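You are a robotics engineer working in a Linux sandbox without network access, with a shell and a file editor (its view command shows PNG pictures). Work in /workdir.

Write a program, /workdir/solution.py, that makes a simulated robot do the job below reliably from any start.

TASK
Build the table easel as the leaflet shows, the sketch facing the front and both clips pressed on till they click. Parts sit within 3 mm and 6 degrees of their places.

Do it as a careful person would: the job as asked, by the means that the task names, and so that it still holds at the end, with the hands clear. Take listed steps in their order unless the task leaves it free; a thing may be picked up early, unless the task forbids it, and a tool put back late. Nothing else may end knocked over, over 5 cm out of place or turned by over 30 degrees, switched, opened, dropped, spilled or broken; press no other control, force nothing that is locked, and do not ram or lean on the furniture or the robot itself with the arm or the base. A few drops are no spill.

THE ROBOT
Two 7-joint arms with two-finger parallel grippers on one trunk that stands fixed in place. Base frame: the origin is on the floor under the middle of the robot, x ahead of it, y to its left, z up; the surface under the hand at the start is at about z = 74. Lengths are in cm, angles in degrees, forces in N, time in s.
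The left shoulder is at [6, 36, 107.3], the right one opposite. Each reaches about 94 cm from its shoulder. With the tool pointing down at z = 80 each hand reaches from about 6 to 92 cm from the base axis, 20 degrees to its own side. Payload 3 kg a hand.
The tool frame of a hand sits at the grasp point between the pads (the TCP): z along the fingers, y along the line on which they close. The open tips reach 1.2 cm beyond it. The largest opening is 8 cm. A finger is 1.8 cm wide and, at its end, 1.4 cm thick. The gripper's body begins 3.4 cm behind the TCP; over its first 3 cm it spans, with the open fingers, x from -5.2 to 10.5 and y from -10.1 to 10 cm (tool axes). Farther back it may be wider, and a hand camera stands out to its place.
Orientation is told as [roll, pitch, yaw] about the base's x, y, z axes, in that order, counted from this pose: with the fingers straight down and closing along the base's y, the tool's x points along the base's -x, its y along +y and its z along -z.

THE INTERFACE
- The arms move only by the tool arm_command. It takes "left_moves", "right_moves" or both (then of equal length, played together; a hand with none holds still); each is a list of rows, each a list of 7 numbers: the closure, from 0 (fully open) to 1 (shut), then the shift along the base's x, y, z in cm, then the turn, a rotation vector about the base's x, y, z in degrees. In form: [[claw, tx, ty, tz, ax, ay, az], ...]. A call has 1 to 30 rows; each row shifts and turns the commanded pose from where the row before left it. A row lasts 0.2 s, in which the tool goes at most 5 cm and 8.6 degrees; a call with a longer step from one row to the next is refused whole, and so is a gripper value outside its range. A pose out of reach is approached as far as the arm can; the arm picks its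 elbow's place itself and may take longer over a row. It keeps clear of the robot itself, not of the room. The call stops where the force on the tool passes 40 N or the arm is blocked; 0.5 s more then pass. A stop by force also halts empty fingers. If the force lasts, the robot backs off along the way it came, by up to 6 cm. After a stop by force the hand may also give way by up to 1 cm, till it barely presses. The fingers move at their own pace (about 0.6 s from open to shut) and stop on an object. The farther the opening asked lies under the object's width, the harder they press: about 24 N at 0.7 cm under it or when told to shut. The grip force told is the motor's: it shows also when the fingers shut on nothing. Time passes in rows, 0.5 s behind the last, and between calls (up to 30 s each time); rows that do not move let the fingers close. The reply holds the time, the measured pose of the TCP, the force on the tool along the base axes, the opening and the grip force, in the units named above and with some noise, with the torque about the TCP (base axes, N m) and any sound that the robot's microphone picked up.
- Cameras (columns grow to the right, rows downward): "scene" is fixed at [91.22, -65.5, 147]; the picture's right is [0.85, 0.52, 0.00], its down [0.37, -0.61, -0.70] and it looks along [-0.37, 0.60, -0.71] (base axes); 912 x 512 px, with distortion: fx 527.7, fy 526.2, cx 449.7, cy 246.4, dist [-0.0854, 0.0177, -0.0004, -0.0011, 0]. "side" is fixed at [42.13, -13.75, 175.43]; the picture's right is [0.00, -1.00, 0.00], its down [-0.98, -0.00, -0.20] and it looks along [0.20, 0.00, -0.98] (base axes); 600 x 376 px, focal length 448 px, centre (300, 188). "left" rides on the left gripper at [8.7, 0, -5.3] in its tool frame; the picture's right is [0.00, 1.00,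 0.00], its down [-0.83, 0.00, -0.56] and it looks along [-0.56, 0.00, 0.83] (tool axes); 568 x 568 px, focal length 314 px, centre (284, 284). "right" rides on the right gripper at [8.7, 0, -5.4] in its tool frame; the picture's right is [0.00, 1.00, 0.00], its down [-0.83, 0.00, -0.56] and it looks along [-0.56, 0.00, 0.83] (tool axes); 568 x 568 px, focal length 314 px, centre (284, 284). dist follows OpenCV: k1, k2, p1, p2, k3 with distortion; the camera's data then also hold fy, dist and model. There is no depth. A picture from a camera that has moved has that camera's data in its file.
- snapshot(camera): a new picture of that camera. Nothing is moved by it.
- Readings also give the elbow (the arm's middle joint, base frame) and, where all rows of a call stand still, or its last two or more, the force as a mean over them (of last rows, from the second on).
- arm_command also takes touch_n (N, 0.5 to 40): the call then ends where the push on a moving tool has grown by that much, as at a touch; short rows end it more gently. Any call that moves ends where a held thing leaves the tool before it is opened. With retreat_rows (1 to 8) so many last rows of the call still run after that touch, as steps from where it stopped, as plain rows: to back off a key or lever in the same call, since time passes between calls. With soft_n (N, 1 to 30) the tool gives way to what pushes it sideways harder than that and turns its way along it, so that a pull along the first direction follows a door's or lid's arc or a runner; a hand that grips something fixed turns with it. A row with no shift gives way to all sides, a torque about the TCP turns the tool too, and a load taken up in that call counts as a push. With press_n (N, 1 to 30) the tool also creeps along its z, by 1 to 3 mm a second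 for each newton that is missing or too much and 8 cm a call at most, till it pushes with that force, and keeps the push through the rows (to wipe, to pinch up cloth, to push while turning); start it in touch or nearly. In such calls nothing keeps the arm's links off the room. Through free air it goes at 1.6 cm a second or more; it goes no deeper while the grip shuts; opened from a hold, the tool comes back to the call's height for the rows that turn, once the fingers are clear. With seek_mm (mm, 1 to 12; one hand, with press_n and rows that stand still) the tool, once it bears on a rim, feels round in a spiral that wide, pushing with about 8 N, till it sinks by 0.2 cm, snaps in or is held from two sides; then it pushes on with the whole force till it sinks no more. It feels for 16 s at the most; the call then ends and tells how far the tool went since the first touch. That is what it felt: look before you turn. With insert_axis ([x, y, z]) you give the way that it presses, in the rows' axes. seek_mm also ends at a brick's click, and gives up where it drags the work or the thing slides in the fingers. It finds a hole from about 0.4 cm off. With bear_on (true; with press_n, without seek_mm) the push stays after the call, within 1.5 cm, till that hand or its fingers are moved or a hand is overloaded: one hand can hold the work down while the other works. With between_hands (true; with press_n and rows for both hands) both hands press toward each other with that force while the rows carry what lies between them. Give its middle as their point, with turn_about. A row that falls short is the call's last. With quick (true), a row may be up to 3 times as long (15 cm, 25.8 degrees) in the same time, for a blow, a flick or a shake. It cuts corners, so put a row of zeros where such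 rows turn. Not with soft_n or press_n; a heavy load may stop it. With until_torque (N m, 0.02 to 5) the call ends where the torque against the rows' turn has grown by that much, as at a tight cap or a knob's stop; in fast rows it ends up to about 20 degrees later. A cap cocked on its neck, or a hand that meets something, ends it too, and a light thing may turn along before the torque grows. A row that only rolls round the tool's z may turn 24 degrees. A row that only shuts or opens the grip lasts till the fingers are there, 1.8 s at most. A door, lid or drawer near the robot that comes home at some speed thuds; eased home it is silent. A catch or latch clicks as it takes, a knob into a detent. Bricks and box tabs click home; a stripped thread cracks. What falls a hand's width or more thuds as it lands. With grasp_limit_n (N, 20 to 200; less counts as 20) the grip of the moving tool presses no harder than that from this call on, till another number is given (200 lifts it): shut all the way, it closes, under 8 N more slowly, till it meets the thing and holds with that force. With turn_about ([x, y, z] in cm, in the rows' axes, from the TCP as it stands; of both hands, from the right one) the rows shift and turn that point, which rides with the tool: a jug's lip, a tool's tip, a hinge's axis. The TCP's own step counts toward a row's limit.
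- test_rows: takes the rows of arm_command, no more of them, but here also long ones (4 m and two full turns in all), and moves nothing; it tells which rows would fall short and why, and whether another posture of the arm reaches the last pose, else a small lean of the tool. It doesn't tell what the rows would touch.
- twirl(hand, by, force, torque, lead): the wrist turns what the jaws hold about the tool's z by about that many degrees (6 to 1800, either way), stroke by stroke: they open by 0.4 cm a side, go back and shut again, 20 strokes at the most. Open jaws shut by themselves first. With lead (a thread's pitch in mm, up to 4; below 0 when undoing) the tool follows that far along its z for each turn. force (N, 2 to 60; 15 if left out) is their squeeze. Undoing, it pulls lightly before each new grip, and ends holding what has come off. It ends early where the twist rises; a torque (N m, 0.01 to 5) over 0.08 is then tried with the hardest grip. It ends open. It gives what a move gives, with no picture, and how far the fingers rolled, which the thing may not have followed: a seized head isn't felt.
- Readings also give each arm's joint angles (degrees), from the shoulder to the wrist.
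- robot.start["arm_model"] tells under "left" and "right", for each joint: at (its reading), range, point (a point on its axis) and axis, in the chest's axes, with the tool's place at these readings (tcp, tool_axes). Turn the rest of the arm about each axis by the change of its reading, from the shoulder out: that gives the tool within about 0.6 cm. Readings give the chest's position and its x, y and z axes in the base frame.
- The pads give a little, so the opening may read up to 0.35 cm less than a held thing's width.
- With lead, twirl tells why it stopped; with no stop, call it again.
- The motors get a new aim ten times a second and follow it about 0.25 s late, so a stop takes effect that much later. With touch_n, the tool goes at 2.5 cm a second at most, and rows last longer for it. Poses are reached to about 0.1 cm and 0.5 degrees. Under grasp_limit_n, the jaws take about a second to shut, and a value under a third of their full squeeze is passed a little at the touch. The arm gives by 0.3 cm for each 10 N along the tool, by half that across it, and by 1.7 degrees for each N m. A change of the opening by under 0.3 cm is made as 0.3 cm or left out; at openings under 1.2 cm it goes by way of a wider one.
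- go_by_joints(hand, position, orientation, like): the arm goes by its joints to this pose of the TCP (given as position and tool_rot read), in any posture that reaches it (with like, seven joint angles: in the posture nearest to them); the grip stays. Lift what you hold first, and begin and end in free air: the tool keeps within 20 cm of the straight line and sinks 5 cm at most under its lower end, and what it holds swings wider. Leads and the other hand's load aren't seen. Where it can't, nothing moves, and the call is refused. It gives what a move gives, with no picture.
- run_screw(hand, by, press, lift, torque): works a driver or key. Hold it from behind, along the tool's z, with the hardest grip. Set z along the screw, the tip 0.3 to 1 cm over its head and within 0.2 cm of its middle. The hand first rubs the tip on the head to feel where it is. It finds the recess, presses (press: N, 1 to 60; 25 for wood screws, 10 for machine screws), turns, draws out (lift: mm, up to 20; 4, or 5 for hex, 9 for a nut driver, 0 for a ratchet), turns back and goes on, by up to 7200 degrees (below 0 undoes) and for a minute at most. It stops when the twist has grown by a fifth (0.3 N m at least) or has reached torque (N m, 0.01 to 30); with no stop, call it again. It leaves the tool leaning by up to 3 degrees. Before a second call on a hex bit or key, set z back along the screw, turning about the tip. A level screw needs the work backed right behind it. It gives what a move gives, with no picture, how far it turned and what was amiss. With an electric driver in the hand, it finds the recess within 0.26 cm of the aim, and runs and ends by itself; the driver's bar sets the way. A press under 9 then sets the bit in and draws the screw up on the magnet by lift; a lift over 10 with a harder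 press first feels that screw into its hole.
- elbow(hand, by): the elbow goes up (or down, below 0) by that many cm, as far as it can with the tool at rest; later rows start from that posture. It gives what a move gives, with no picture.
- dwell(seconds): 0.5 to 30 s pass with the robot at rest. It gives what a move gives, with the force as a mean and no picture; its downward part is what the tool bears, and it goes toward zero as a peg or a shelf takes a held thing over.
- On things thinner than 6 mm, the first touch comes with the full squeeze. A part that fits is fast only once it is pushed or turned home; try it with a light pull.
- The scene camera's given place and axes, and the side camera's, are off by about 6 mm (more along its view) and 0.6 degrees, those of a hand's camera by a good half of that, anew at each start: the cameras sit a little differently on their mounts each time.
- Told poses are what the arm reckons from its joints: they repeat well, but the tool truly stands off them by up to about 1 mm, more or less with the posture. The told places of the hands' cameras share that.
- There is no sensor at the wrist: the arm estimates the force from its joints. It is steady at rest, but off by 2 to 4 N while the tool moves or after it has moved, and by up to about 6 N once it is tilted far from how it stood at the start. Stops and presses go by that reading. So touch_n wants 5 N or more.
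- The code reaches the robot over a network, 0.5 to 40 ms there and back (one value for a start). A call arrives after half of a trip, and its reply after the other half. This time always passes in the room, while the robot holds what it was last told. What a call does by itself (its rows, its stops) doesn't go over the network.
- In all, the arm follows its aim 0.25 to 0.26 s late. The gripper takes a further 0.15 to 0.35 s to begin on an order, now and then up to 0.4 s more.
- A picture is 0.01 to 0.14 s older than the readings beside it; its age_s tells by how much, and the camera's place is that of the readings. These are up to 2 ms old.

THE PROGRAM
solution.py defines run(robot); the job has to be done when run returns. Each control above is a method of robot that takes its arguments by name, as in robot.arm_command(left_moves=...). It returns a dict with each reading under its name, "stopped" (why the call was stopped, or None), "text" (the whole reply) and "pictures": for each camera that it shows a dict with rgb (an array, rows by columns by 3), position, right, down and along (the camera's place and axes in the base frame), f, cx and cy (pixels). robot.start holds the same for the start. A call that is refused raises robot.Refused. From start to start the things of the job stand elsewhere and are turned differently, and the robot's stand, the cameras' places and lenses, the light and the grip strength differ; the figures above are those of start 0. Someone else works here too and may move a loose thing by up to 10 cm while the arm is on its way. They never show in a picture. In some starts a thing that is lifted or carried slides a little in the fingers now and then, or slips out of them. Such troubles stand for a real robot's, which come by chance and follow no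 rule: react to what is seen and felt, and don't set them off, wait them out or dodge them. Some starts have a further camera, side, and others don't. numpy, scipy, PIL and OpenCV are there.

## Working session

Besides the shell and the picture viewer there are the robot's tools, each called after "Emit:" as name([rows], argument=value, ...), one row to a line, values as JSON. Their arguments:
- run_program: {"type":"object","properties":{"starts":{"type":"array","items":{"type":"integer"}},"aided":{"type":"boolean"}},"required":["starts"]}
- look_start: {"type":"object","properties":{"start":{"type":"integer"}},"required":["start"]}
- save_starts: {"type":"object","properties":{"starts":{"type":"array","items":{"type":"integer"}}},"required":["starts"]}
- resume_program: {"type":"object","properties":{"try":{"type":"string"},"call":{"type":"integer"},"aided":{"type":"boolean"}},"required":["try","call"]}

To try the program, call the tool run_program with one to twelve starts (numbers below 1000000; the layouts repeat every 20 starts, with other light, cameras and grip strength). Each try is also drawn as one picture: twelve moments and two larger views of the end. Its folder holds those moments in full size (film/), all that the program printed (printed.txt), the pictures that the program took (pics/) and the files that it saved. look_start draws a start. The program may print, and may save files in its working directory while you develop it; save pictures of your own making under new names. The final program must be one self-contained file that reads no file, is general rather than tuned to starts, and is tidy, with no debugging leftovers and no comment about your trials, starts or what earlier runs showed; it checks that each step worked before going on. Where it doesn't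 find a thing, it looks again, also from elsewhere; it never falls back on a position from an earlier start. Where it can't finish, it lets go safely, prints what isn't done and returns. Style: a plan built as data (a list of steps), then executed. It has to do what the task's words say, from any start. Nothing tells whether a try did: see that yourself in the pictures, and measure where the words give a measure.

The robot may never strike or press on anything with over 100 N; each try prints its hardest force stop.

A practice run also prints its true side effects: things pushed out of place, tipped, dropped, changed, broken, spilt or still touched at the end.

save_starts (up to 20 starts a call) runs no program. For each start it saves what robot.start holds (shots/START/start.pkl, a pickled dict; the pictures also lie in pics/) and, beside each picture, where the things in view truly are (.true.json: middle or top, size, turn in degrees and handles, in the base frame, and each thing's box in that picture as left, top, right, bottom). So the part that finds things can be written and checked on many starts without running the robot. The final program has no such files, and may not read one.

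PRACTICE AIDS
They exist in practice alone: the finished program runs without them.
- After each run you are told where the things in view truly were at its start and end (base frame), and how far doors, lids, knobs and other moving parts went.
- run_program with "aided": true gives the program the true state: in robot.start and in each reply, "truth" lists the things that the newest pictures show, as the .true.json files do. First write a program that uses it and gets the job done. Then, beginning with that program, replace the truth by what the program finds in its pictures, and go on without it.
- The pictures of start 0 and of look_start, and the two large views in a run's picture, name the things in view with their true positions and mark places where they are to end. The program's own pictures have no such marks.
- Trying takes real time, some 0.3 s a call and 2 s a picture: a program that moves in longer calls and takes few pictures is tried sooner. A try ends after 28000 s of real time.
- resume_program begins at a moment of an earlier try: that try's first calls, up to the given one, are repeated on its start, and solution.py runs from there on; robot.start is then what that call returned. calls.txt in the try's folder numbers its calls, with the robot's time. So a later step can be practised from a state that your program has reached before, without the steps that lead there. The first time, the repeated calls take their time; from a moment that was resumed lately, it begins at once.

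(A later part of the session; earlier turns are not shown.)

```bash
cd /workdir; ls; wc -l src/*.py; cat dev/build.sh dev/stub.sh; cat src/a_geometry.py src/b_parts.py src/c_view.py
```

```text
dev
pics
runs
shots
solution.py
src
start0
tmp
   191 src/a_geometry.py
    63 src/b_parts.py
   132 src/c_view.py
   254 src/d_fit.py
   157 src/e_find.py
   175 src/f_arm.py
   104 src/g_room.py
   267 src/h_grips.py
   265 src/i_bench.py
   328 src/j_work.py
    56 src/k_plan.py
  1992 total
#!/bin/bash
cat /workdir/src/[a-z]_*.py > /workdir/dev/easel.py
#!/bin/bash
# usage: stub.sh [state file] [more arguments]
/workdir/dev/build.sh
if [ -z "$1" ]; then S=None; else S="'/workdir/$1'"; fi
echo "import sys; sys.path.insert(0,'/workdir/dev')
import devrun
def run(robot): devrun.run(robot,state=$S,$2)" > /workdir/solution.py
"""Builds the table easel: sides, rails, ledge, board, clips and cup, in the leaflet's order.

The hand cameras find the parts by colour, then fit the edges of their models. Every part is
measured again in the fingers, against its seat, before it is put in, and checked afterwards.
Lengths are in cm and poses are 4 x 4 matrices.
"""
import contextlib
import functools
import itertools
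from collections import Counter, namedtuple

import cv2
import numpy as np
from scipy import ndimage
from scipy.spatial import cKDTree
from scipy.spatial.distance import cdist
from scipy.spatial.transform import Rotation

# ---------------------------------------------------------------------------- poses

X, Y, Z = np.eye(3)
TOOL_DOWN = np.diag([-1.0, 1.0, -1.0])


def pose(position=(0, 0, 0), axes=np.eye(3)):
    result = np.eye(4)
    result[:3, :3], result[:3, 3] = axes, position
    return result


def turn(axis, degrees):
    return Rotation.from_rotvec(np.radians(degrees) * np.asarray(axis, float)).as_matrix()


def inverse(frame):
    return pose(-frame[:3, :3].T @ frame[:3, 3], frame[:3, :3].T)


def apply(frame, points):
    return np.asarray(points, float) @ frame[:3, :3].T + frame[:3, 3]


def shifted(frame, shift):
    return pose(frame[:3, 3] + shift, frame[:3, :3])


def from_twist(twist):
    """Pose from a shift and a rotation vector in radians."""
    return pose(twist[:3], Rotation.from_rotvec(twist[3:]).as_matrix())


def to_twist(frame):
    return np.r_[frame[:3, 3], Rotation.from_matrix(frame[:3, :3]).as_rotvec()]


def rigid(frame):
    """The same pose, rid of the rounding errors that repeated products pile up."""
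    return from_twist(to_twist(frame))


def difference(a, b):
    """Distance in cm and angle in degrees between two poses."""
    twist = to_twist(inverse(a) @ b)
    return np.linalg.norm(twist[:3]), np.degrees(np.linalg.norm(twist[3:]))


def unit(vector):
    return vector / np.maximum(np.linalg.norm(vector, axis=-1, keepdims=True), 1e-9)


# ---------------------------------------------------------------------------- solids

BLOCK_EDGES = [(i, i | bit) for bit in (1, 2, 4) for i in range(8) if not i & bit]
BLOCK_FACES = [[i for i in range(8) if bool(i & bit) == far] for bit in (4, 2, 1) for far in (False, True)]


def block(x, y, z):
    """The eight corners of a box with the given ranges."""
    return np.array(list(itertools.product(x, y, z)), float)


def taper(x, y, z, top_x=None, top_y=None):
    """A block whose second z face has other ranges than its first."""
    corners = block(x, y, z)
    corners[1::2] = block(top_x or x, top_y or y, z)[1::2]
    return corners


def carved(x, y, height, pockets):
    """Blocks of a slab with pockets, each given as (x range, y range, height of its floor)."""
    blocks = []
    cuts = sorted({*x, *(v for pocket in pockets for v in pocket[0])})
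    for strip in zip(cuts, cuts[1:]):
        start = y[0]
        for _, span, floor in sorted((p for p in pockets if p[0][0] < np.mean(strip) < p[0][1]),
                                     key=lambda p: p[1]):
            blocks += [block(strip, (start, span[0]), (0, height)), block(strip, span, (0, floor))]
            start = span[1]
        blocks.append(block(strip, (start, y[1]), (0, height)))
    return [b for b in blocks if np.ptp(b, axis=0).min() > 1e-6]


def around(middle, width):
    return middle - width / 2, middle + width / 2


class Solid:
    """A union of convex blocks."""

    def __init__(self, blocks):
        self.blocks = np.array(blocks)
        faces = self.blocks[:, BLOCK_FACES]
        normals = unit(np.cross(faces[:, :, 3] - faces[:, :, 0], faces[:, :, 2] - faces[:, :, 1]))
        outward = faces.mean(2) - self.blocks.mean(1)[:, None]
        self.normals = normals * np.sign((normals * outward).sum(-1, keepdims=True))
        self.offsets = (self.normals * faces.mean(2)).sum(-1)
        self.corners = self.blocks.reshape(-1, 3)
        self.low, self.high = self.corners.min(0), self.corners.max(0)
        self.middle = (self.low + self.high) / 2
        self.radius = np.linalg.norm(self.high - self.low) / 2

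    def distance(self, points):
        """A lower bound of each point's distance from the solid, negative inside."""
        beyond = np.asarray(points) @ self.normals.reshape(-1, 3).T - self.offsets.ravel()
        return beyond.reshape(*beyond.shape[:-1], *self.offsets.shape).max(-1).min(-1)

    def hit(self, origin, rays):
        """Where each ray first enters the solid, in lengths of that ray."""
        slope = rays @ self.normals.reshape(-1, 3).T
        slope[np.abs(slope) < 1e-9] = 1e-9
        at = (self.offsets.ravel() - self.normals.reshape(-1, 3) @ origin) / slope
        enter = np.where(slope < 0, at, -np.inf).reshape(len(rays), -1, 6).max(-1)
        leave = np.where(slope > 0, at, np.inf).reshape(len(rays), -1, 6).min(-1)
        return np.where((leave - enter > 5e-4) & (enter > 0), enter, np.inf).min(-1)

    def skin(self, spacing):
        """Points on the outer surface and their normals."""
        points, normals = [], []
        for corners, face_normals in zip(self.blocks, self.normals):
            for face, normal in zip(BLOCK_FACES, face_normals):
                a, b, c, d = corners[face]
                u, v = ((np.arange(n) + 0.5) / n for n in
                        np.ceil(np.linalg.norm([b - a, c - a], axis=1) / spacing))
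                u, v = (w.reshape(-1, 1) for w in np.meshgrid(u, v))
                grid = (a * (1 - u) + b * u) * (1 - v) + (c * (1 - u) + d * u) * v
                grid = grid[self.distance(grid + 0.01 * normal) > 0]
                points.append(grid)
                normals.append(np.tile(normal, (len(grid), 1)))
        return np.vstack(points), np.vstack(normals)

    def creases(self):
        """The straight edges of the surface, as pairs of ends, and the way in which each one juts out."""
        angles = (np.arange(16) + 0.5) * np.pi / 8
        lines = {}
        for corners in self.blocks:
            for i, j in BLOCK_EDGES:
                way = unit(corners[j] - corners[i])
                length = np.linalg.norm(corners[j] - corners[i])
                cuts = np.unique(np.clip((self.corners - corners[i]) @ way, 0, length).round(5))
                u = unit(np.cross(way, np.eye(3)[np.abs(way).argmin()]))
                ring = 0.01 * (np.outer(np.cos(angles), u) + np.outer(np.sin(angles), np.cross(way, u)))
                for a, b in zip(cuts, cuts[1:]):
                    inside = self.distance(corners[i] + way * (a + b) / 2 + ring) < 0
                    if inside.sum() not in (0, 7, 8, 9, 16):
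                        at, jut = corners[i] @ way, -unit(ring[inside].sum(0)) * (inside.sum() < 8)
                        key = tuple(np.r_[way, corners[i] - at * way, jut].round(4) + 0.0)
                        lines.setdefault(key, []).append([at + a, at + b])
        edges, juts = [], []
        for key, spans in lines.items():
            merged = []
            for a, b in sorted(spans):
                if merged and a <= merged[-1][1] + 1e-3:
                    merged[-1][1] = max(merged[-1][1], b)
                else:
                    merged.append([a, b])
            edges += [np.array(key[3:6]) + np.outer(span, key[:3]) for span in merged]
            juts += [key[6:]] * len(merged)
        return np.array(edges), np.array(juts)

    def outline(self, spacing):
        """Points along all edges and over the faces, for clearance tests."""
        edges = [np.linspace(a, b, int(np.linalg.norm(b - a) / spacing) + 2) for a, b in self.creases()[0]]
        return np.vstack(edges + [self.skin(2 * spacing)[0]])


def flipped(blocks, height):
    return [b[[1, 0, 3, 2, 5, 4, 7, 6]] * (1, 1, -1) + (0, 0, height) for b in blocks]


def mirrored(blocks):
    return blocks + [b[[2, 3, 0, 1, 6, 7, 4, 5]] * (1, -1, 1) for b in blocks]


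# ---------------------------------------------------------------------------- the kit

class Kind:
    """A sort of part. Its origin is under its middle; x runs to the easel's right, y to its back."""

    def __init__(self, name, colour, blocks, symmetry=1, sheet=None, rounding=0.04):
        self.name, self.colour, self.solid, self.rounding = name, colour, Solid(blocks), rounding
        self.edges, self.juts = self.solid.creases()
        self.skin, self.skin_normals = self.solid.skin(0.5)
        self.papered = np.zeros(len(self.skin), bool)
        if sheet is not None:
            self.edges = np.vstack([self.edges, sheet[[(0, 1), (1, 5), (5, 4), (4, 0)]]])
            self.juts = np.vstack([self.juts, np.zeros((4, 3))])
            self.papered = Solid([sheet]).distance(self.skin) < 0
        self.outline = self.solid.outline(0.5)
        self.twins = [pose(axes=turn(Z, 360 * i / symmetry)) for i in range(symmetry)]

    def inset(self, edges, normals):
        """How far from the sharp edges the rounded ones appear, along these normals to the lines of sight."""
        jut = np.sqrt(2) * (self.juts[edges] * normals).sum(1)
        return self.rounding * np.where(np.abs(jut) > 1, np.sign(jut) - jut, -0.3 * jut)


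THICK = around(0, 0.9)
BASE = Kind("base", "red wood", carved(around(0, 24), around(0, 15), 2.0, [
    (around(-8.5, 1.0), around(0, 12.1), 0.8),
    (around(3.5, 1.0), around(0, 12.1), 0.8),
    (around(9.2, 3.7), around(3.0, 3.7), 0.8)]), rounding=0.1)
SIDE = Kind("side", "pale wood", [
    block(THICK, (-6, -5.5), (0, 4.3)),
    block(THICK, (-5.5, 3.6), (0, 3.6)),
    taper(THICK, (-2.35, 3.6), (3.6, 13.6), top_y=(0.4, 3.6)),
    taper(THICK, (0.4, 1.7), (13.6, 15), top_y=(0.785, 1.7)),
    block(THICK, (2.7, 3.6), (13.6, 15)),
    block(THICK, (3.6, 4.3), (0, 4.6)),
    block(THICK, (4.3, 5.3), (0, 3.2)),
    block(THICK, (5.3, 6), (0, 4.6))])
RAIL = Kind("rail", "pale wood", flipped(carved(around(0, 16), THICK, 2.8, [
    (around(x, 1.02), THICK, 1.4) for x in (-6, 6)]), 2.8), symmetry=2)
LEDGE = Kind("ledge", "red wood", flipped(carved(around(0, 19), around(0, 2.9), 1.6, [
    (around(x, 1.06), around(0, 2.9), 1.0) for x in (-6, 6)]), 1.6)
    + [b + (0, 0, 1.6) for b in carved(around(0, 19), (-1.45, 0.55), 0.7, [
        (around(0, 18.05), (-1.1, 0.2), 0.0)])])
BOARD = Kind("board", "brown wood", carved(around(0, 19), around(0, 0.6), 15.5, [
    (around(x, 3.2), around(0, 0.6), 15.0) for x in (-5.5, 5.5)]),
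    sheet=block(around(0, 17.1), (-0.33, -0.29), (1.5, 14.45)), rounding=0.02)
CLIP = Kind("clip", "red", flipped(carved(around(0, 3), around(0, 1.3), 2.6, [
    (around(0, 3), around(0, 0.7), 1.2)]), 2.6), symmetry=2, rounding=0.12)
CUP = Kind("cup", "blue", carved(around(0, 3.6), around(0, 3.6), 6.0, [
    (around(0, 3.1), around(0, 3.1), 0.3)]), symmetry=4)
RACK = Kind("rack", "dark wood", carved(around(0, 17), around(0, 25), 1.8, [
    *((around(x, 1.04), around(5, 12.2), 0.6) for x in (-4, 4)),
    *((around(0, 16.2), around(y, 1.04), 0.8) for y in (-5, -10))]))
HOLDER = Kind("holder", "dark wood", carved(around(0, 20), around(0, 12), 2.0, [
    (around(0, 19.2), around(4, 0.74), 0.5)]) + [block(around(0, 14), around(-3.2, 0.6), (2, 4))])

# What the stands are made to hold, and where.
STORED = {
    RACK: [(SIDE, pose((x, 5, 0.6))) for x in (-4, 4)] + [(RAIL, pose((0, y, 0.8))) for y in (-5, -10)],
    HOLDER: [(BOARD, pose((0, 4, 0.5)))] + [(CLIP, pose((x, -3.2, 2.6))) for x in (-4, 4)],
}


# ---------------------------------------------------------------------------- things and pictures

TABLE = 74.0
# Shades of each material: logarithms of red to green, blue to green and brightness, against the table's.
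SHADES = {
    "table": [(0, 0, 0), (0, 0, -0.6), (0.04, 0.02, 0.25)],
    "paper": [(0.18, 0.05, 0.7), (0.18, 0.03, 0.2), (0.17, 0.03, -0.5), (0.14, 0, -1.3)],
    "red wood": [(0.55, -0.15, -0.2), (0.48, -0.06, -0.1), (0.4, 0.02, 0.1), (0.32, 0.08, 0.35),
                 (0.55, -0.2, -1.0), (0.68, -0.2, -1.2), (0.45, -0.2, -1.3)],
    "pale wood": [(0.34, -0.18, 0.3), (0.36, -0.25, -0.1), (0.38, -0.33, -0.4), (0.36, -0.35, -0.9)],
    "brown wood": [(0.39, -0.12, 0), (0.4, -0.24, -0.6)],
    "dark wood": [(0.34, -0.05, -0.2), (0.35, -0.1, -0.6), (0.35, -0.2, -0.9), (0.33, -0.18, -1.3)],
    "red": [(0.62, 0.12, 0.3), (0.78, 0.08, 0.1), (0.93, 0.03, -0.1), (1.08, 0, -0.2), (1.25, -0.05, -0.3),
            (0.9, -0.15, -0.9), (1.08, -0.18, -1.0), (1.27, -0.2, -1.0)],
    "blue": [(-0.03, 0.27, -0.1), (-0.15, 0.38, -0.4), (-0.33, 0.47, -0.7), (-0.28, 0.32, -1.1), (-0.2, 0.17, -1.6)],
}
SHADE_SPREAD = np.float32([0.06, 0.06, 0.35])


class Thing:
    """One part and where it is believed to be: on its own, or in a hand."""

    def __init__(self, kind, frame):
        self.kind, self.frame, self.hand, self.grip = kind, frame, None, None

    @property
    def pose(self):
        return self.hand.tool @ self.frame if self.hand else self.frame

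    def middle(self):
        return apply(self.pose, self.kind.solid.middle)

    def pass_to(self, hand):
        self.frame, self.hand = inverse(hand.tool) @ self.pose if hand else self.pose, hand


GRIPPER = Solid([
    taper((-3.2, 3.2), (-10.3, 10.3), (-11, -3.4), top_x=(-2.1, 2.1)),
    block((-5.3, -2), (-1.6, 1.6), (-8.3, -4.5)),
    block((7.3, 11.2), (-1.4, 1.4), (-8.4, -4.4)),
    taper((2, 5), (-0.6, 0.6), (-10.2, -6.6), top_x=(7, 9)),
    block((-4.5, 4.5), (-4.5, 4.5), (-22, -11)),
    block((-3.2, 3.2), (-8.6, 8.6), (-16, -11))])
PALM = Solid([block((-2.2, 2.4), (-11, 11), (-6, -3.2))])


@functools.cache
def fingers(gap, margin=0.0):
    y, m = gap / 2, margin
    return Solid(mirrored([block((-0.9 - m, 0.9 + m), (y - m, y + 1.4 + m), (-1.0 - m, 1.2 + m)),
                           taper((-1.05 - m, 1.05 + m), (y + 1.0 - m, y + 2.6 + m), (-3.6, -1.0),
                                 top_x=(-0.9 - m, 0.9 + m), top_y=(y + 0.6 - m, y + 1.5 + m))]))


def camera_pose(picture):
    axes = np.c_[picture["right"], picture["down"], picture["along"]]
    return pose(picture["position"], Rotation.from_matrix(axes).as_matrix())


class View:
    """A picture from a hand's camera."""

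    def __init__(self, picture, hand):
        self.hand, self.f = hand, picture["f"]
        self.centre = np.array([picture["cx"], picture["cy"]]) - 0.5
        self.rgb = np.asarray(picture["rgb"], np.float32)
        self.tool = pose(hand.tool[:3, 3], (camera_pose(picture) @ inverse(hand.told_mount))[:3, :3])
        self.partner_tool = hand.partner.tool
        self.fingers, self.partner_fingers = (fingers(round(each.gap, 1), 0.12) for each in (hand, hand.partner))
        logs = np.log(cv2.GaussianBlur(self.rgb, (0, 0), 0.8) + 8)
        self.shades = logs @ np.float32([[1, 0, 1 / 3], [-1, -1, 1 / 3], [0, 1, 1 / 3]])
        self.likenesses = None

    def camera(self):
        return self.tool @ self.hand.mount

    def project(self, points):
        return self.centre + self.f * points[..., :2] / np.maximum(points[..., 2:], 0.5)

    def rays(self, pixels):
        return np.concatenate([(pixels - self.centre) / self.f, np.ones_like(pixels[..., :1])], axis=-1)

    def contains(self, pixels, border=5):
        return ((pixels > border) & (pixels < np.array(self.rgb.shape[1::-1]) - 1 - border)).all(-1)

    def likeness(self, colour):
        """How much each pixel looks like this material, from 0 to 1."""
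        if self.likenesses is None:
            shades = ((self.shades - self.hand.table_shade) / SHADE_SPREAD).reshape(-1, 3)
            square, odds = (shades * shades) @ np.ones(3, np.float32), {}
            for name, typical in SHADES.items():
                nearest = np.min([t @ t - shades @ (2 * t) for t in np.float32(typical) / SHADE_SPREAD], axis=0)
                odds[name] = (1 + (square + nearest).reshape(self.rgb.shape[:2]) / 5) ** -4
            best = np.max(list(odds.values()), axis=0) + 1e-3
            self.likenesses = {name: value / best for name, value in odds.items()}
        return self.likenesses[colour]

    def edges_near(self, pixels, normals, reach, colour, inside):
        """The offsets and strengths of the strongest edges on the line across each point."""
        steps = np.arange(-reach - 3, reach + 4)
        lines = pixels[:, None] + steps[:, None] * normals[:, None]
        along = (normals @ [[0, 1], [-1, 0]])[:, None]
        profile = sum(sample(self.rgb, lines + k * along) for k in (-1.5, 0, 1.5)) / 3
        slope = np.linalg.norm(profile[:, 3:-1] - profile[:, 1:-3], axis=-1)
        before, here, after = slope[:, :-2], slope[:, 1:-1], slope[:, 2:]
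        peak = (here >= before) & (here > after) & self.contains(lines[:, 3:-3], 1)
        offsets = steps[3:-3] + 0.5 * (before - after) / np.minimum(before - 2 * here + after, -1e-3) * peak
        contrast = (here / (8 + 0.08 * np.linalg.norm(profile[:, 3:-3], axis=-1))) ** 2
        like = sample(self.likeness(colour), lines)
        strengths = peak * contrast / (1 + contrast)
        for side, within in zip((like[:, :-6] + like[:, 1:-5], like[:, 5:-1] + like[:, 6:]), inside):
            strengths = strengths * np.where(within[:, None], 0.3 + 0.35 * side, 1 - 0.15 * side)
        best = np.argsort(-strengths, axis=1)[:, :3 + reach // 4]
        return np.take_along_axis(offsets, best, 1), np.take_along_axis(strengths, best, 1)


def sample(image, pixels):
    """The image's values at a two-dimensional array of pixel places."""
    return cv2.remap(image, pixels.astype(np.float32), None, cv2.INTER_LINEAR)


def first_hit(solids, rays):
    """Where rays from the camera first meet one of these solids, each given with its pose in the camera."""
    first, ways = np.full(len(rays), np.inf), unit(rays)
    for solid, frame in solids:
        centre = apply(frame, solid.middle)
        near = centre @ centre - (ways @ centre) ** 2 < solid.radius ** 2
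        if near.any():
            first[near] = np.minimum(first[near], solid.hit(inverse(frame)[:3, 3], rays[near] @ frame[:3, :3]))
    return first
```

```bash
cd /workdir; cat src/d_fit.py src/e_find.py
```

```text
# ---------------------------------------------------------------------------- fitting edges

EDGE_ERROR = 0.012
TRUST = 2.0


class Unknown:
    """A small motion of something about a frame, with the value and the spread expected of it."""

    def __init__(self, frame, shift, degrees, expected=np.zeros(6), start=np.zeros(6)):
        self.frame, self.expected, self.twist = frame, expected, start
        self.spread = np.r_[np.broadcast_to(shift, 3), np.radians(np.broadcast_to(degrees, 3))]

    def motion(self):
        return self.frame @ from_twist(self.twist) @ inverse(self.frame)


def at_rest(thing, shift, degrees):
    """A part may have slid and turned on what it stands on; a thin one may lean in its slot."""
    if np.abs(thing.pose[2, :3]).max() < 0.985:
        return loose(thing, shift, degrees)
    if thing.pose[2, 2] < 0.5:
        return Unknown(pose(thing.middle()), (shift, shift, 0.05), (0.3, 0.3, degrees))
    leaning = np.where(thing.kind.solid.high[1::-1] < 0.7, min(degrees, 2), 0.12)
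    return Unknown(thing.pose, (shift, shift, 0.04), (*leaning, degrees))


def in_fingers(thing, shift, degrees, start=np.zeros(6)):
    """A part may slide along the pads and turn about their middle, but it stays flat against them."""
    pads = pose(0.3 * Z)
    flat = to_twist(inverse(thing.frame @ thing.grip.tool @ pads) @ pads) * (0, 1, 0, 1, 0, 1)
    return Unknown(pads, (shift, 0.1, shift), (0.4, degrees, 0.4), flat + start, start)


def in_seat(thing, seat):
    """A part has a little play about its seat. The sides can lean, and the upper parts sway with them."""
    back = min((to_twist(inverse(thing.pose) @ seat @ twin) for twin in thing.kind.twins), key=np.linalg.norm)
    sway = 0.05 + 0.02 * (seat[2, 3] - TABLE) * (thing.kind is not SIDE)
    return Unknown(thing.pose, (sway, 0.06, 0.04), (0.4, 2.0 if thing.kind is SIDE else 0.4, 0.4), back)


def loose(thing, shift, degrees):
    return Unknown(pose(thing.middle(), thing.pose[:3, :3]), shift, degrees)


class Fit:
    """Moves things, and if asked the cameras, till their edges lie on those of the pictures.

    `unknowns` maps each thing, hand (for its camera's mount) or view (for the arm's error in
    that picture) to an Unknown. Things that ride on another one name it in `carried`.
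    """

    def __init__(self, views, unknowns, scene, carried=None):
        self.views, self.unknowns, self.carried = views, unknowns, carried or {}
        self.things = [key for key in unknowns if isinstance(key, Thing)]
        self.things += [thing for thing in self.carried if thing not in unknowns]
        self.scene = list(dict.fromkeys(self.things + list(scene)))
        self.columns = {key: slice(6 * i, 6 * i + 6) for i, key in enumerate(unknowns)}
        self.spread = np.concatenate([u.spread for u in unknowns.values()] + [[]])

    def motion(self, key):
        return self.unknowns[key].motion() if key in self.unknowns else np.eye(4)

    def frames(self, view):
        """The tool's frame and the world's, as this view's camera has them."""
        tool = inverse(self.motion(view.hand) @ view.hand.mount)
        return tool, tool @ inverse(view.tool @ self.motion(view))

    def parent(self, thing, view):
        """The frame in which a thing's pose is kept, as this view's camera has it."""
        tool, world = self.frames(view)
        if thing.hand:
            return tool if thing.hand is view.hand else world @ view.partner_tool
        return world @ self.motion(self.carried.get(thing))

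    def seen_pose(self, thing, view):
        return self.parent(thing, view) @ self.motion(thing) @ thing.frame

    def slopes(self, thing, view, points, pull):
        """How each unknown moves the picture of these points along `pull`."""
        tool, world = self.frames(view)
        movers = [(thing, self.parent(thing, view), 1), (view.hand, tool, -1)]
        if thing.hand is not view.hand:
            movers += [(view, tool, -1), (self.carried.get(thing), world, 1)]
        slopes = np.zeros((len(points), len(self.spread)))
        for key, parent, sign in movers:
            if key in self.unknowns:
                frame = parent @ self.unknowns[key].frame
                arm = points - apply(frame, self.unknowns[key].twist[:3])
                slopes[:, self.columns[key]] = sign * np.c_[pull @ frame[:3, :3],
                                                            np.cross(arm, pull) @ frame[:3, :3]]
        return slopes

    def hiders(self, view):
        tool, world = self.frames(view)
        return [(thing.kind.solid, self.seen_pose(thing, view)) for thing in self.scene] + [
            (PALM, tool), (view.fingers, tool), (GRIPPER, world @ view.partner_tool),
            (view.partner_fingers, world @ view.partner_tool)]

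    def visible(self, view, points):
        """Which of these points, given in the camera's frame, are in the picture and not hidden."""
        keep = (points[:, 2] > 2) & view.contains(view.project(points))
        keep[keep] = first_hit(self.hiders(view), points[keep]) > 0.997
        return keep

    def samples(self, view, thing, spacing):
        """Visible points on a thing's edges: place, pixel, edge normal in the picture, edge number."""
        ends = apply(self.seen_pose(thing, view), thing.kind.edges)
        numbers = np.flatnonzero(ends[:, :, 2].max(1) > 2)
        ends = ends[numbers]
        lengths = np.linalg.norm(np.diff(view.project(ends), axis=1)[:, 0], axis=1)
        counts = np.clip((lengths - 2) / spacing, 0, 60).round().astype(int)
        edge = np.repeat(np.arange(len(ends)), counts)
        part = (np.arange(len(edge)) - np.repeat(counts.cumsum() - counts, counts) + 1) / (counts[edge] + 1)
        way = ends[edge, 1] - ends[edge, 0]
        points = ends[edge, 0] + part[:, None] * way
        pixels = view.project(points)
        along = unit(view.project(points + 1e-3 * way) - pixels)
        keep = self.visible(view, points)
        return points[keep], pixels[keep], along[keep] @ [[0, 1], [-1, 0]], numbers[edge[keep]]

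    def measure(self, reach, spacing, apart):
        """For every edge point: its slopes, and the offsets and strengths of the picture's edges near it."""
        rows = []
        for view in self.views:
            for thing in self.things:
                points, pixels, normals, edges = self.samples(view, thing, spacing)
                keep = uncrowded(pixels, normals, apart)
                points, pixels, normals, edges = points[keep], pixels[keep], normals[keep], edges[keep]
                if len(points) < 3:
                    continue
                pull = np.c_[normals, -(normals * points[:, :2]).sum(1) / points[:, 2]] * view.f / points[:, 2:]
                frame = self.seen_pose(thing, view)
                inside = [np.isfinite(thing.kind.solid.hit(
                    inverse(frame)[:3, 3], view.rays(pixels + side * normals) @ frame[:3, :3])) for side in (-2, 2)]
                offsets, strengths = view.edges_near(pixels, normals, reach, thing.kind.colour, inside)
                scale = np.linalg.norm(pull, axis=1)
                offsets -= (scale * thing.kind.inset(edges, unit(pull) @ frame[:3, :3]))[:, None]
                rows.append(dict(view=view, thing=thing, pixels=pixels, normals=normals, edges=edges,
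                                 offsets=offsets, strengths=strengths, scale=scale,
                                 slopes=self.slopes(thing, view, points, pull)))
        self.rows = rows
        if not rows:
            return None
        return [np.concatenate([row[name] for row in rows]) for name in ("slopes", "offsets", "strengths", "scale", "edges")]

    def twists(self):
        return np.concatenate([u.twist for u in self.unknowns.values()])

    def step(self, change):
        for key, unknown in self.unknowns.items():
            unknown.twist = unknown.twist + change[self.columns[key]]

    def settle(self, data, change, widths):
        """Robust least squares from `change` on, each point drawn to its best edge nearby.

        The points of one edge may all be a little out together, as its look depends on the light.
        """
        slopes, offsets, strengths, scale, edges = data
        rows, firsts = np.arange(len(slopes)), np.flatnonzero(np.diff(edges, prepend=-1))
        twists = np.concatenate([u.twist - u.expected for u in self.unknowns.values()])
        for width in widths:
            misses = offsets - (slopes @ change)[:, None]
            weights = strengths * np.exp(-0.5 * (misses / width) ** 2)
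            best = weights.argmax(1)
            weight = TRUST * weights[rows, best] / max(width, 1.0) ** 2
            both, bias = np.c_[slopes, offsets[rows, best]], EDGE_ERROR * scale
            common = np.add.reduceat(both * (weight * bias)[:, None], firsts)
            sums = (both.T * weight) @ both - (common.T / (1 + np.add.reduceat(weight * bias ** 2, firsts))) @ common
            normal = sums[:-1, :-1] + np.diag(self.spread ** -2)
            change = np.linalg.solve(normal, sums[:-1, -1] - twists / self.spread ** 2)
        self.normal = normal
        return change, weights[rows, best].sum() - 0.5 * (((twists + change) / self.spread) ** 2).sum()

    def search(self, reach):
        """Tries many motions within the expected spread and takes the best."""
        data = self.measure(reach, 7, 0)
        if data is None:
            return self
        slopes, offsets, strengths = data[:3]
        width = max(1.5, reach / 9)
        table = (strengths[:, :, None] * np.exp(
            -0.5 * ((offsets[:, :, None] - np.arange(-reach - 1, reach + 2)) / width) ** 2)).max(1)
        table[:, [0, -1]] = 0
        trials = np.random.default_rng(0).normal(size=(2500, len(self.spread))) * self.spread
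        trials[0] = 0
        cells = np.clip(np.rint(trials @ slopes.T) + reach + 1, 0, 2 * reach + 2).astype(int)
        scores = table[np.arange(len(table)), cells].sum(1)
        seeds = trials[np.r_[0, np.argsort(-scores)[:14]]]
        widths = np.geomspace(1.5 * width, 1.1, 8)
        self.step(max((self.settle(data, seed, widths) for seed in seeds), key=lambda found: found[1])[0])
        return self

    def refine(self, rounds=((6, 2.5), (4, 1.2))):
        for reach, width in rounds:
            data = self.measure(reach, 4, 3.5)
            if data is not None:
                self.step(self.settle(data, np.zeros(len(self.spread)), np.geomspace(width, 0.8, 5))[0])
        return self

    def support(self):
        """For each thing, the share of its edge points that the pictures confirm, and their number."""
        self.measure(4, 4, 3.5)
        result = {}
        for thing in self.things:
            found = [(row["strengths"] * (np.abs(row["offsets"]) < 1.2)).max(1) > 0.25
                     for row in self.rows if row["thing"] is thing]
            found = np.concatenate(found) if found else np.zeros(0)
            result[thing] = (found.sum() / max(len(found), 1), len(found))
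        return result

    def colouring(self, thing):
        """How well the pictures show a thing's own colours on its faces, from 0 to 1."""
        kind, total, weight = thing.kind, 0.0, 1e-9
        for view in self.views:
            frame = self.seen_pose(thing, view)
            points = apply(frame, kind.skin)
            area = -(kind.skin_normals @ frame[:3, :3].T * unit(points)).sum(1) / (points ** 2).sum(1)
            keep = np.flatnonzero(area > 0)
            keep = keep[self.visible(view, points[keep])]
            if len(keep):
                own, paper = (sample(view.likeness(colour), view.project(points[keep])[None])[0]
                              for colour in (kind.colour, "paper"))
                total += np.where(kind.papered[keep], paper, own) @ area[keep]
                weight += area[keep].sum()
        return total / weight

    def quality(self, thing):
        share, count = self.support()[thing]
        return share * count / (count + 4) * self.colouring(thing)

    def commit(self):
        for thing in self.things:
            thing.frame = rigid(self.motion(self.carried.get(thing)) @ self.motion(thing) @ thing.frame)
        for key, unknown in self.unknowns.items():
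            if isinstance(key, View):
                key.tool = key.tool @ unknown.motion()
            elif not isinstance(key, Thing):
                key.mount = unknown.motion() @ key.mount
            unknown.twist = np.zeros(6)
        return self


def uncrowded(pixels, normals, apart):
    """Leaves out the points that have another, parallel edge so near that the two blur together."""
    keep = np.ones(len(pixels), bool)
    if apart and len(pixels):
        i, j = cKDTree(pixels).query_pairs(apart + 1.5, output_type="ndarray").T
        across = np.abs(((pixels[i] - pixels[j]) * normals[i]).sum(1))
        crowded = (np.abs((normals[i] * normals[j]).sum(1)) > 0.9) & (across > 0.7) & (across < apart)
        keep[i[crowded]] = keep[j[crowded]] = False
    return keep


# ---------------------------------------------------------------------------- finding things

CELL = 0.4
FACES_UP = [np.eye(3), turn(X, 90), turn(X, -90), turn(X, 180), turn(Y, 90), turn(Y, -90)]


def table_shade(views):
    """The table's shade in one camera: that of the greenest part of what lies before the robot."""
    cells = np.array(list(itertools.product(range(40, 90), range(-35, 35), [TABLE])))
    shades = []
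    for view in views:
        points = apply(inverse(view.camera()), cells)
        shades.append(sample(view.shades, view.project(points[Fit([], {}, []).visible(view, points)])[None])[0])
    shades = np.vstack(shades)
    shade = np.median(shades[shades[:, 0] < np.percentile(shades[:, 0], 30)], axis=0)
    return np.median(shades[np.abs(shades - shade)[:, :2].max(1) < 0.07], axis=0)


def resting(kind):
    """The different ways in which a part can lie on a level top, each with its middle over the origin."""
    ways = []
    for axes in FACES_UP:
        size = np.abs(axes) @ (kind.solid.high - kind.solid.low)
        same = any(np.allclose(axes[2] @ twin[:3, :3], way[2, :3]) for way in ways for twin in kind.twins)
        if size[2] < 4 * size[:2].min() and not same:
            ways.append(pose(Z * size[2] / 2 - axes @ kind.solid.middle, axes))
    return ways


def apart(kind, a, b):
    """How far a part's corners lie apart in two poses; a turn that leaves it looking the same doesn't count."""
    corners = block(*zip(kind.solid.low, kind.solid.high))
    return min(np.linalg.norm(apply(a @ twin, corners) - apply(b, corners), axis=1).max() for twin in kind.twins)


def nearest_twin(kind, a, b):
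    """Of the turns that leave a part looking the same, the one that takes pose a nearest to b."""
    return min(kind.twins, key=lambda twin: difference(a @ twin, b)[1])


def crowded(thing, scene, share):
    """Whether more than this share of a thing would lie in the bulk of another one."""
    for other in scene:
        points = apply(inverse(other.pose) @ thing.pose, thing.kind.skin[::7])
        if other.hand is None and (other.kind.solid.distance(points) < 0.05).mean() > share:
            return True
    return False


class Chart:
    """What several pictures show on level planes over the table, as far as no known thing hides it."""

    def __init__(self, views, scene, x=(18, 116), y=(-70, 62)):
        self.views, self.scene = views, scene
        self.cells = np.stack(np.meshgrid(np.arange(*x, CELL), np.arange(*y, CELL), [0.0], indexing="ij"), -1)[:, :, 0]
        self.depths = []
        for view in views:
            pixels = np.stack(np.meshgrid(*(np.arange(0.0, n, 4) for n in view.rgb.shape[1::-1])), -1)
            depth = first_hit(Fit([], {}, scene).hiders(view), view.rays(pixels).reshape(-1, 3))
            depth = np.minimum(depth, 500).reshape(pixels.shape[:2]).astype(np.float32)
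            self.depths.append(cv2.erode(depth, np.ones((3, 3))))

    def agreed(self, colour, height):
        """How well the pictures agree that each cell at this height is of this material.

        Bare table speaks more against it than another colour does, which may be something in front.
        """
        logs, count = -0.5, 0.25
        for view, depth in zip(self.views, self.depths):
            points = apply(inverse(view.camera()), self.cells + Z * height)
            pixels = view.project(points)
            seen = view.contains(pixels) & (points[..., 2] > 2) & (points[..., 2] < sample(depth, pixels / 4) + 1)
            likeness = np.maximum(view.likeness(colour), 0.3 - 0.22 * view.likeness("table"))
            logs, count = logs + seen * sample(np.log(likeness), pixels), count + seen
        return np.exp(logs / count)

    def guesses(self, kind, ways, floors, count):
        """The poses at which the part's footprint best matches its colour."""
        found = []
        for way, floor in itertools.product(ways, floors):
            middle = apply(way, kind.solid.middle)
            layer = self.agreed(kind.colour, floor + middle[2]).astype(np.float32)
            half = int((kind.solid.radius + 2) / CELL)
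            for yaw in range(0, 360, 4):
                placed = pose(axes=turn(Z, yaw)) @ way
                scores = cv2.filter2D(layer, -1, footprint(kind, placed, half), borderType=cv2.BORDER_REPLICATE)
                peaks = np.argwhere((scores == cv2.dilate(scores, np.ones((7, 7)))) & (scores > 0.12))
                for i, j in sorted(peaks, key=lambda at: -scores[tuple(at)])[:4]:
                    found.append((scores[i, j], shifted(placed, self.cells[i, j] + Z * floor)))
        best = []
        for _, frame in sorted(found, key=lambda entry: -entry[0]):
            if (all(apart(kind, frame, other) > 0.25 * kind.solid.radius for other in best)
                    and not crowded(Thing(kind, frame), self.scene, 0.3)):
                best.append(frame)
            if len(best) == count:
                break
        return best

    def backdrop(self):
        """Points that fill the leaflets leaning at the back, the wall's distance, and the bare table's cells."""
        patches, _ = ndimage.label(ndimage.binary_erosion(self.agreed("table", TABLE) > 0.62))
        central = patches[:, np.abs(self.cells[0, :, 1]) < 25]
        bare = np.isin(patches, np.flatnonzero(np.bincount(central.ravel()) * CELL ** 2 > 20)) & (patches > 0)
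        pale = cv2.blur(np.float32(self.agreed("paper", TABLE) > 0.4), (5, 11)) > 0.5
        xs, ys = self.cells[:, 0, 0], self.cells[0, :, 1]
        rows = np.flatnonzero(bare.sum(0) * CELL > 5)
        fronts = np.full(len(ys), np.inf)
        for row in rows:
            ground = np.flatnonzero(bare[:, row])
            behind = np.flatnonzero(pale[:, row] & (xs > xs[ground[5]] + 25))
            fronts[row] = xs[behind[0] if len(behind) else ground[-1]]
        wall = np.percentile(fronts[rows], 92)
        fronts = ndimage.minimum_filter(ndimage.grey_opening(ndimage.median_filter(fronts, 7), 31), 9) - 0.6
        points = [(x, y, TABLE + z) for y, front in zip(ys[::4], fronts[::4]) if front < wall - 5
                  for z in np.arange(0, 29, 1.6) for x in np.arange(front + z / 1.65, min(front + 22, wall), 2.5)]
        return np.reshape(points, (-1, 3)), wall, self.cells[bare][:, :2]


def footprint(kind, frame, half):
    """Weights for matching: positive under the part, negative in a ring around it."""
    under = np.zeros((2 * half + 1,) * 2, np.uint8)
    for corners in apply(frame, kind.solid.blocks):
        hull = cv2.convexHull(np.rint(16 * (corners[:, 1::-1] / CELL + half)).astype(np.int32))
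        cv2.fillConvexPoly(under, hull, 1, shift=4)
    away = cv2.distanceTransform(1 - under, cv2.DIST_L2, 3) * CELL
    ring = (away > 0.5) & (away < 1.8)
    return np.float32(under / under.sum() - ring / ring.sum())


def mount_error(hand, cm, degrees):
    return Unknown(pose(hand.mount[:3, 3]), cm, degrees)


def pixels_for(cm, thing, views):
    """How many pixels this length takes up at the thing, in the nearest picture."""
    return int(np.clip(max(cm * v.f / np.linalg.norm(v.camera()[:3, 3] - thing.middle()) for v in views), 8, 30))


def recognise(kind, guesses, views, scene, load=(), hands=(), askew=False):
    """Fits a part with its load at each guessed pose; gives the best quality and its fit.

    The cameras of the given hands are adjusted too. A part that may be askew is free to tip and rise.
    """
    best = 0.0, None
    for frame in guesses:
        thing = Thing(kind, frame)
        if askew:
            for cm, degrees in ((1.0, 10), (0.6, 6)):
                Fit(views, {thing: loose(thing, cm, degrees)}, scene).search(30).refine().commit()
        unknowns = {thing: (loose if askew else at_rest)(thing, 0.7, min(15, 30 / kind.solid.radius))}
        unknowns.update({hand: mount_error(hand, 0.35, 0.3) for hand in hands})
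        riders = {Thing(rider, frame @ seat): thing for rider, seat in load}
        fit = Fit(views, unknowns, scene, riders).search(pixels_for(2.2, thing, views)).refine()
        best = max(best, (fit.quality(thing), fit), key=lambda entry: entry[0])
    return best
```

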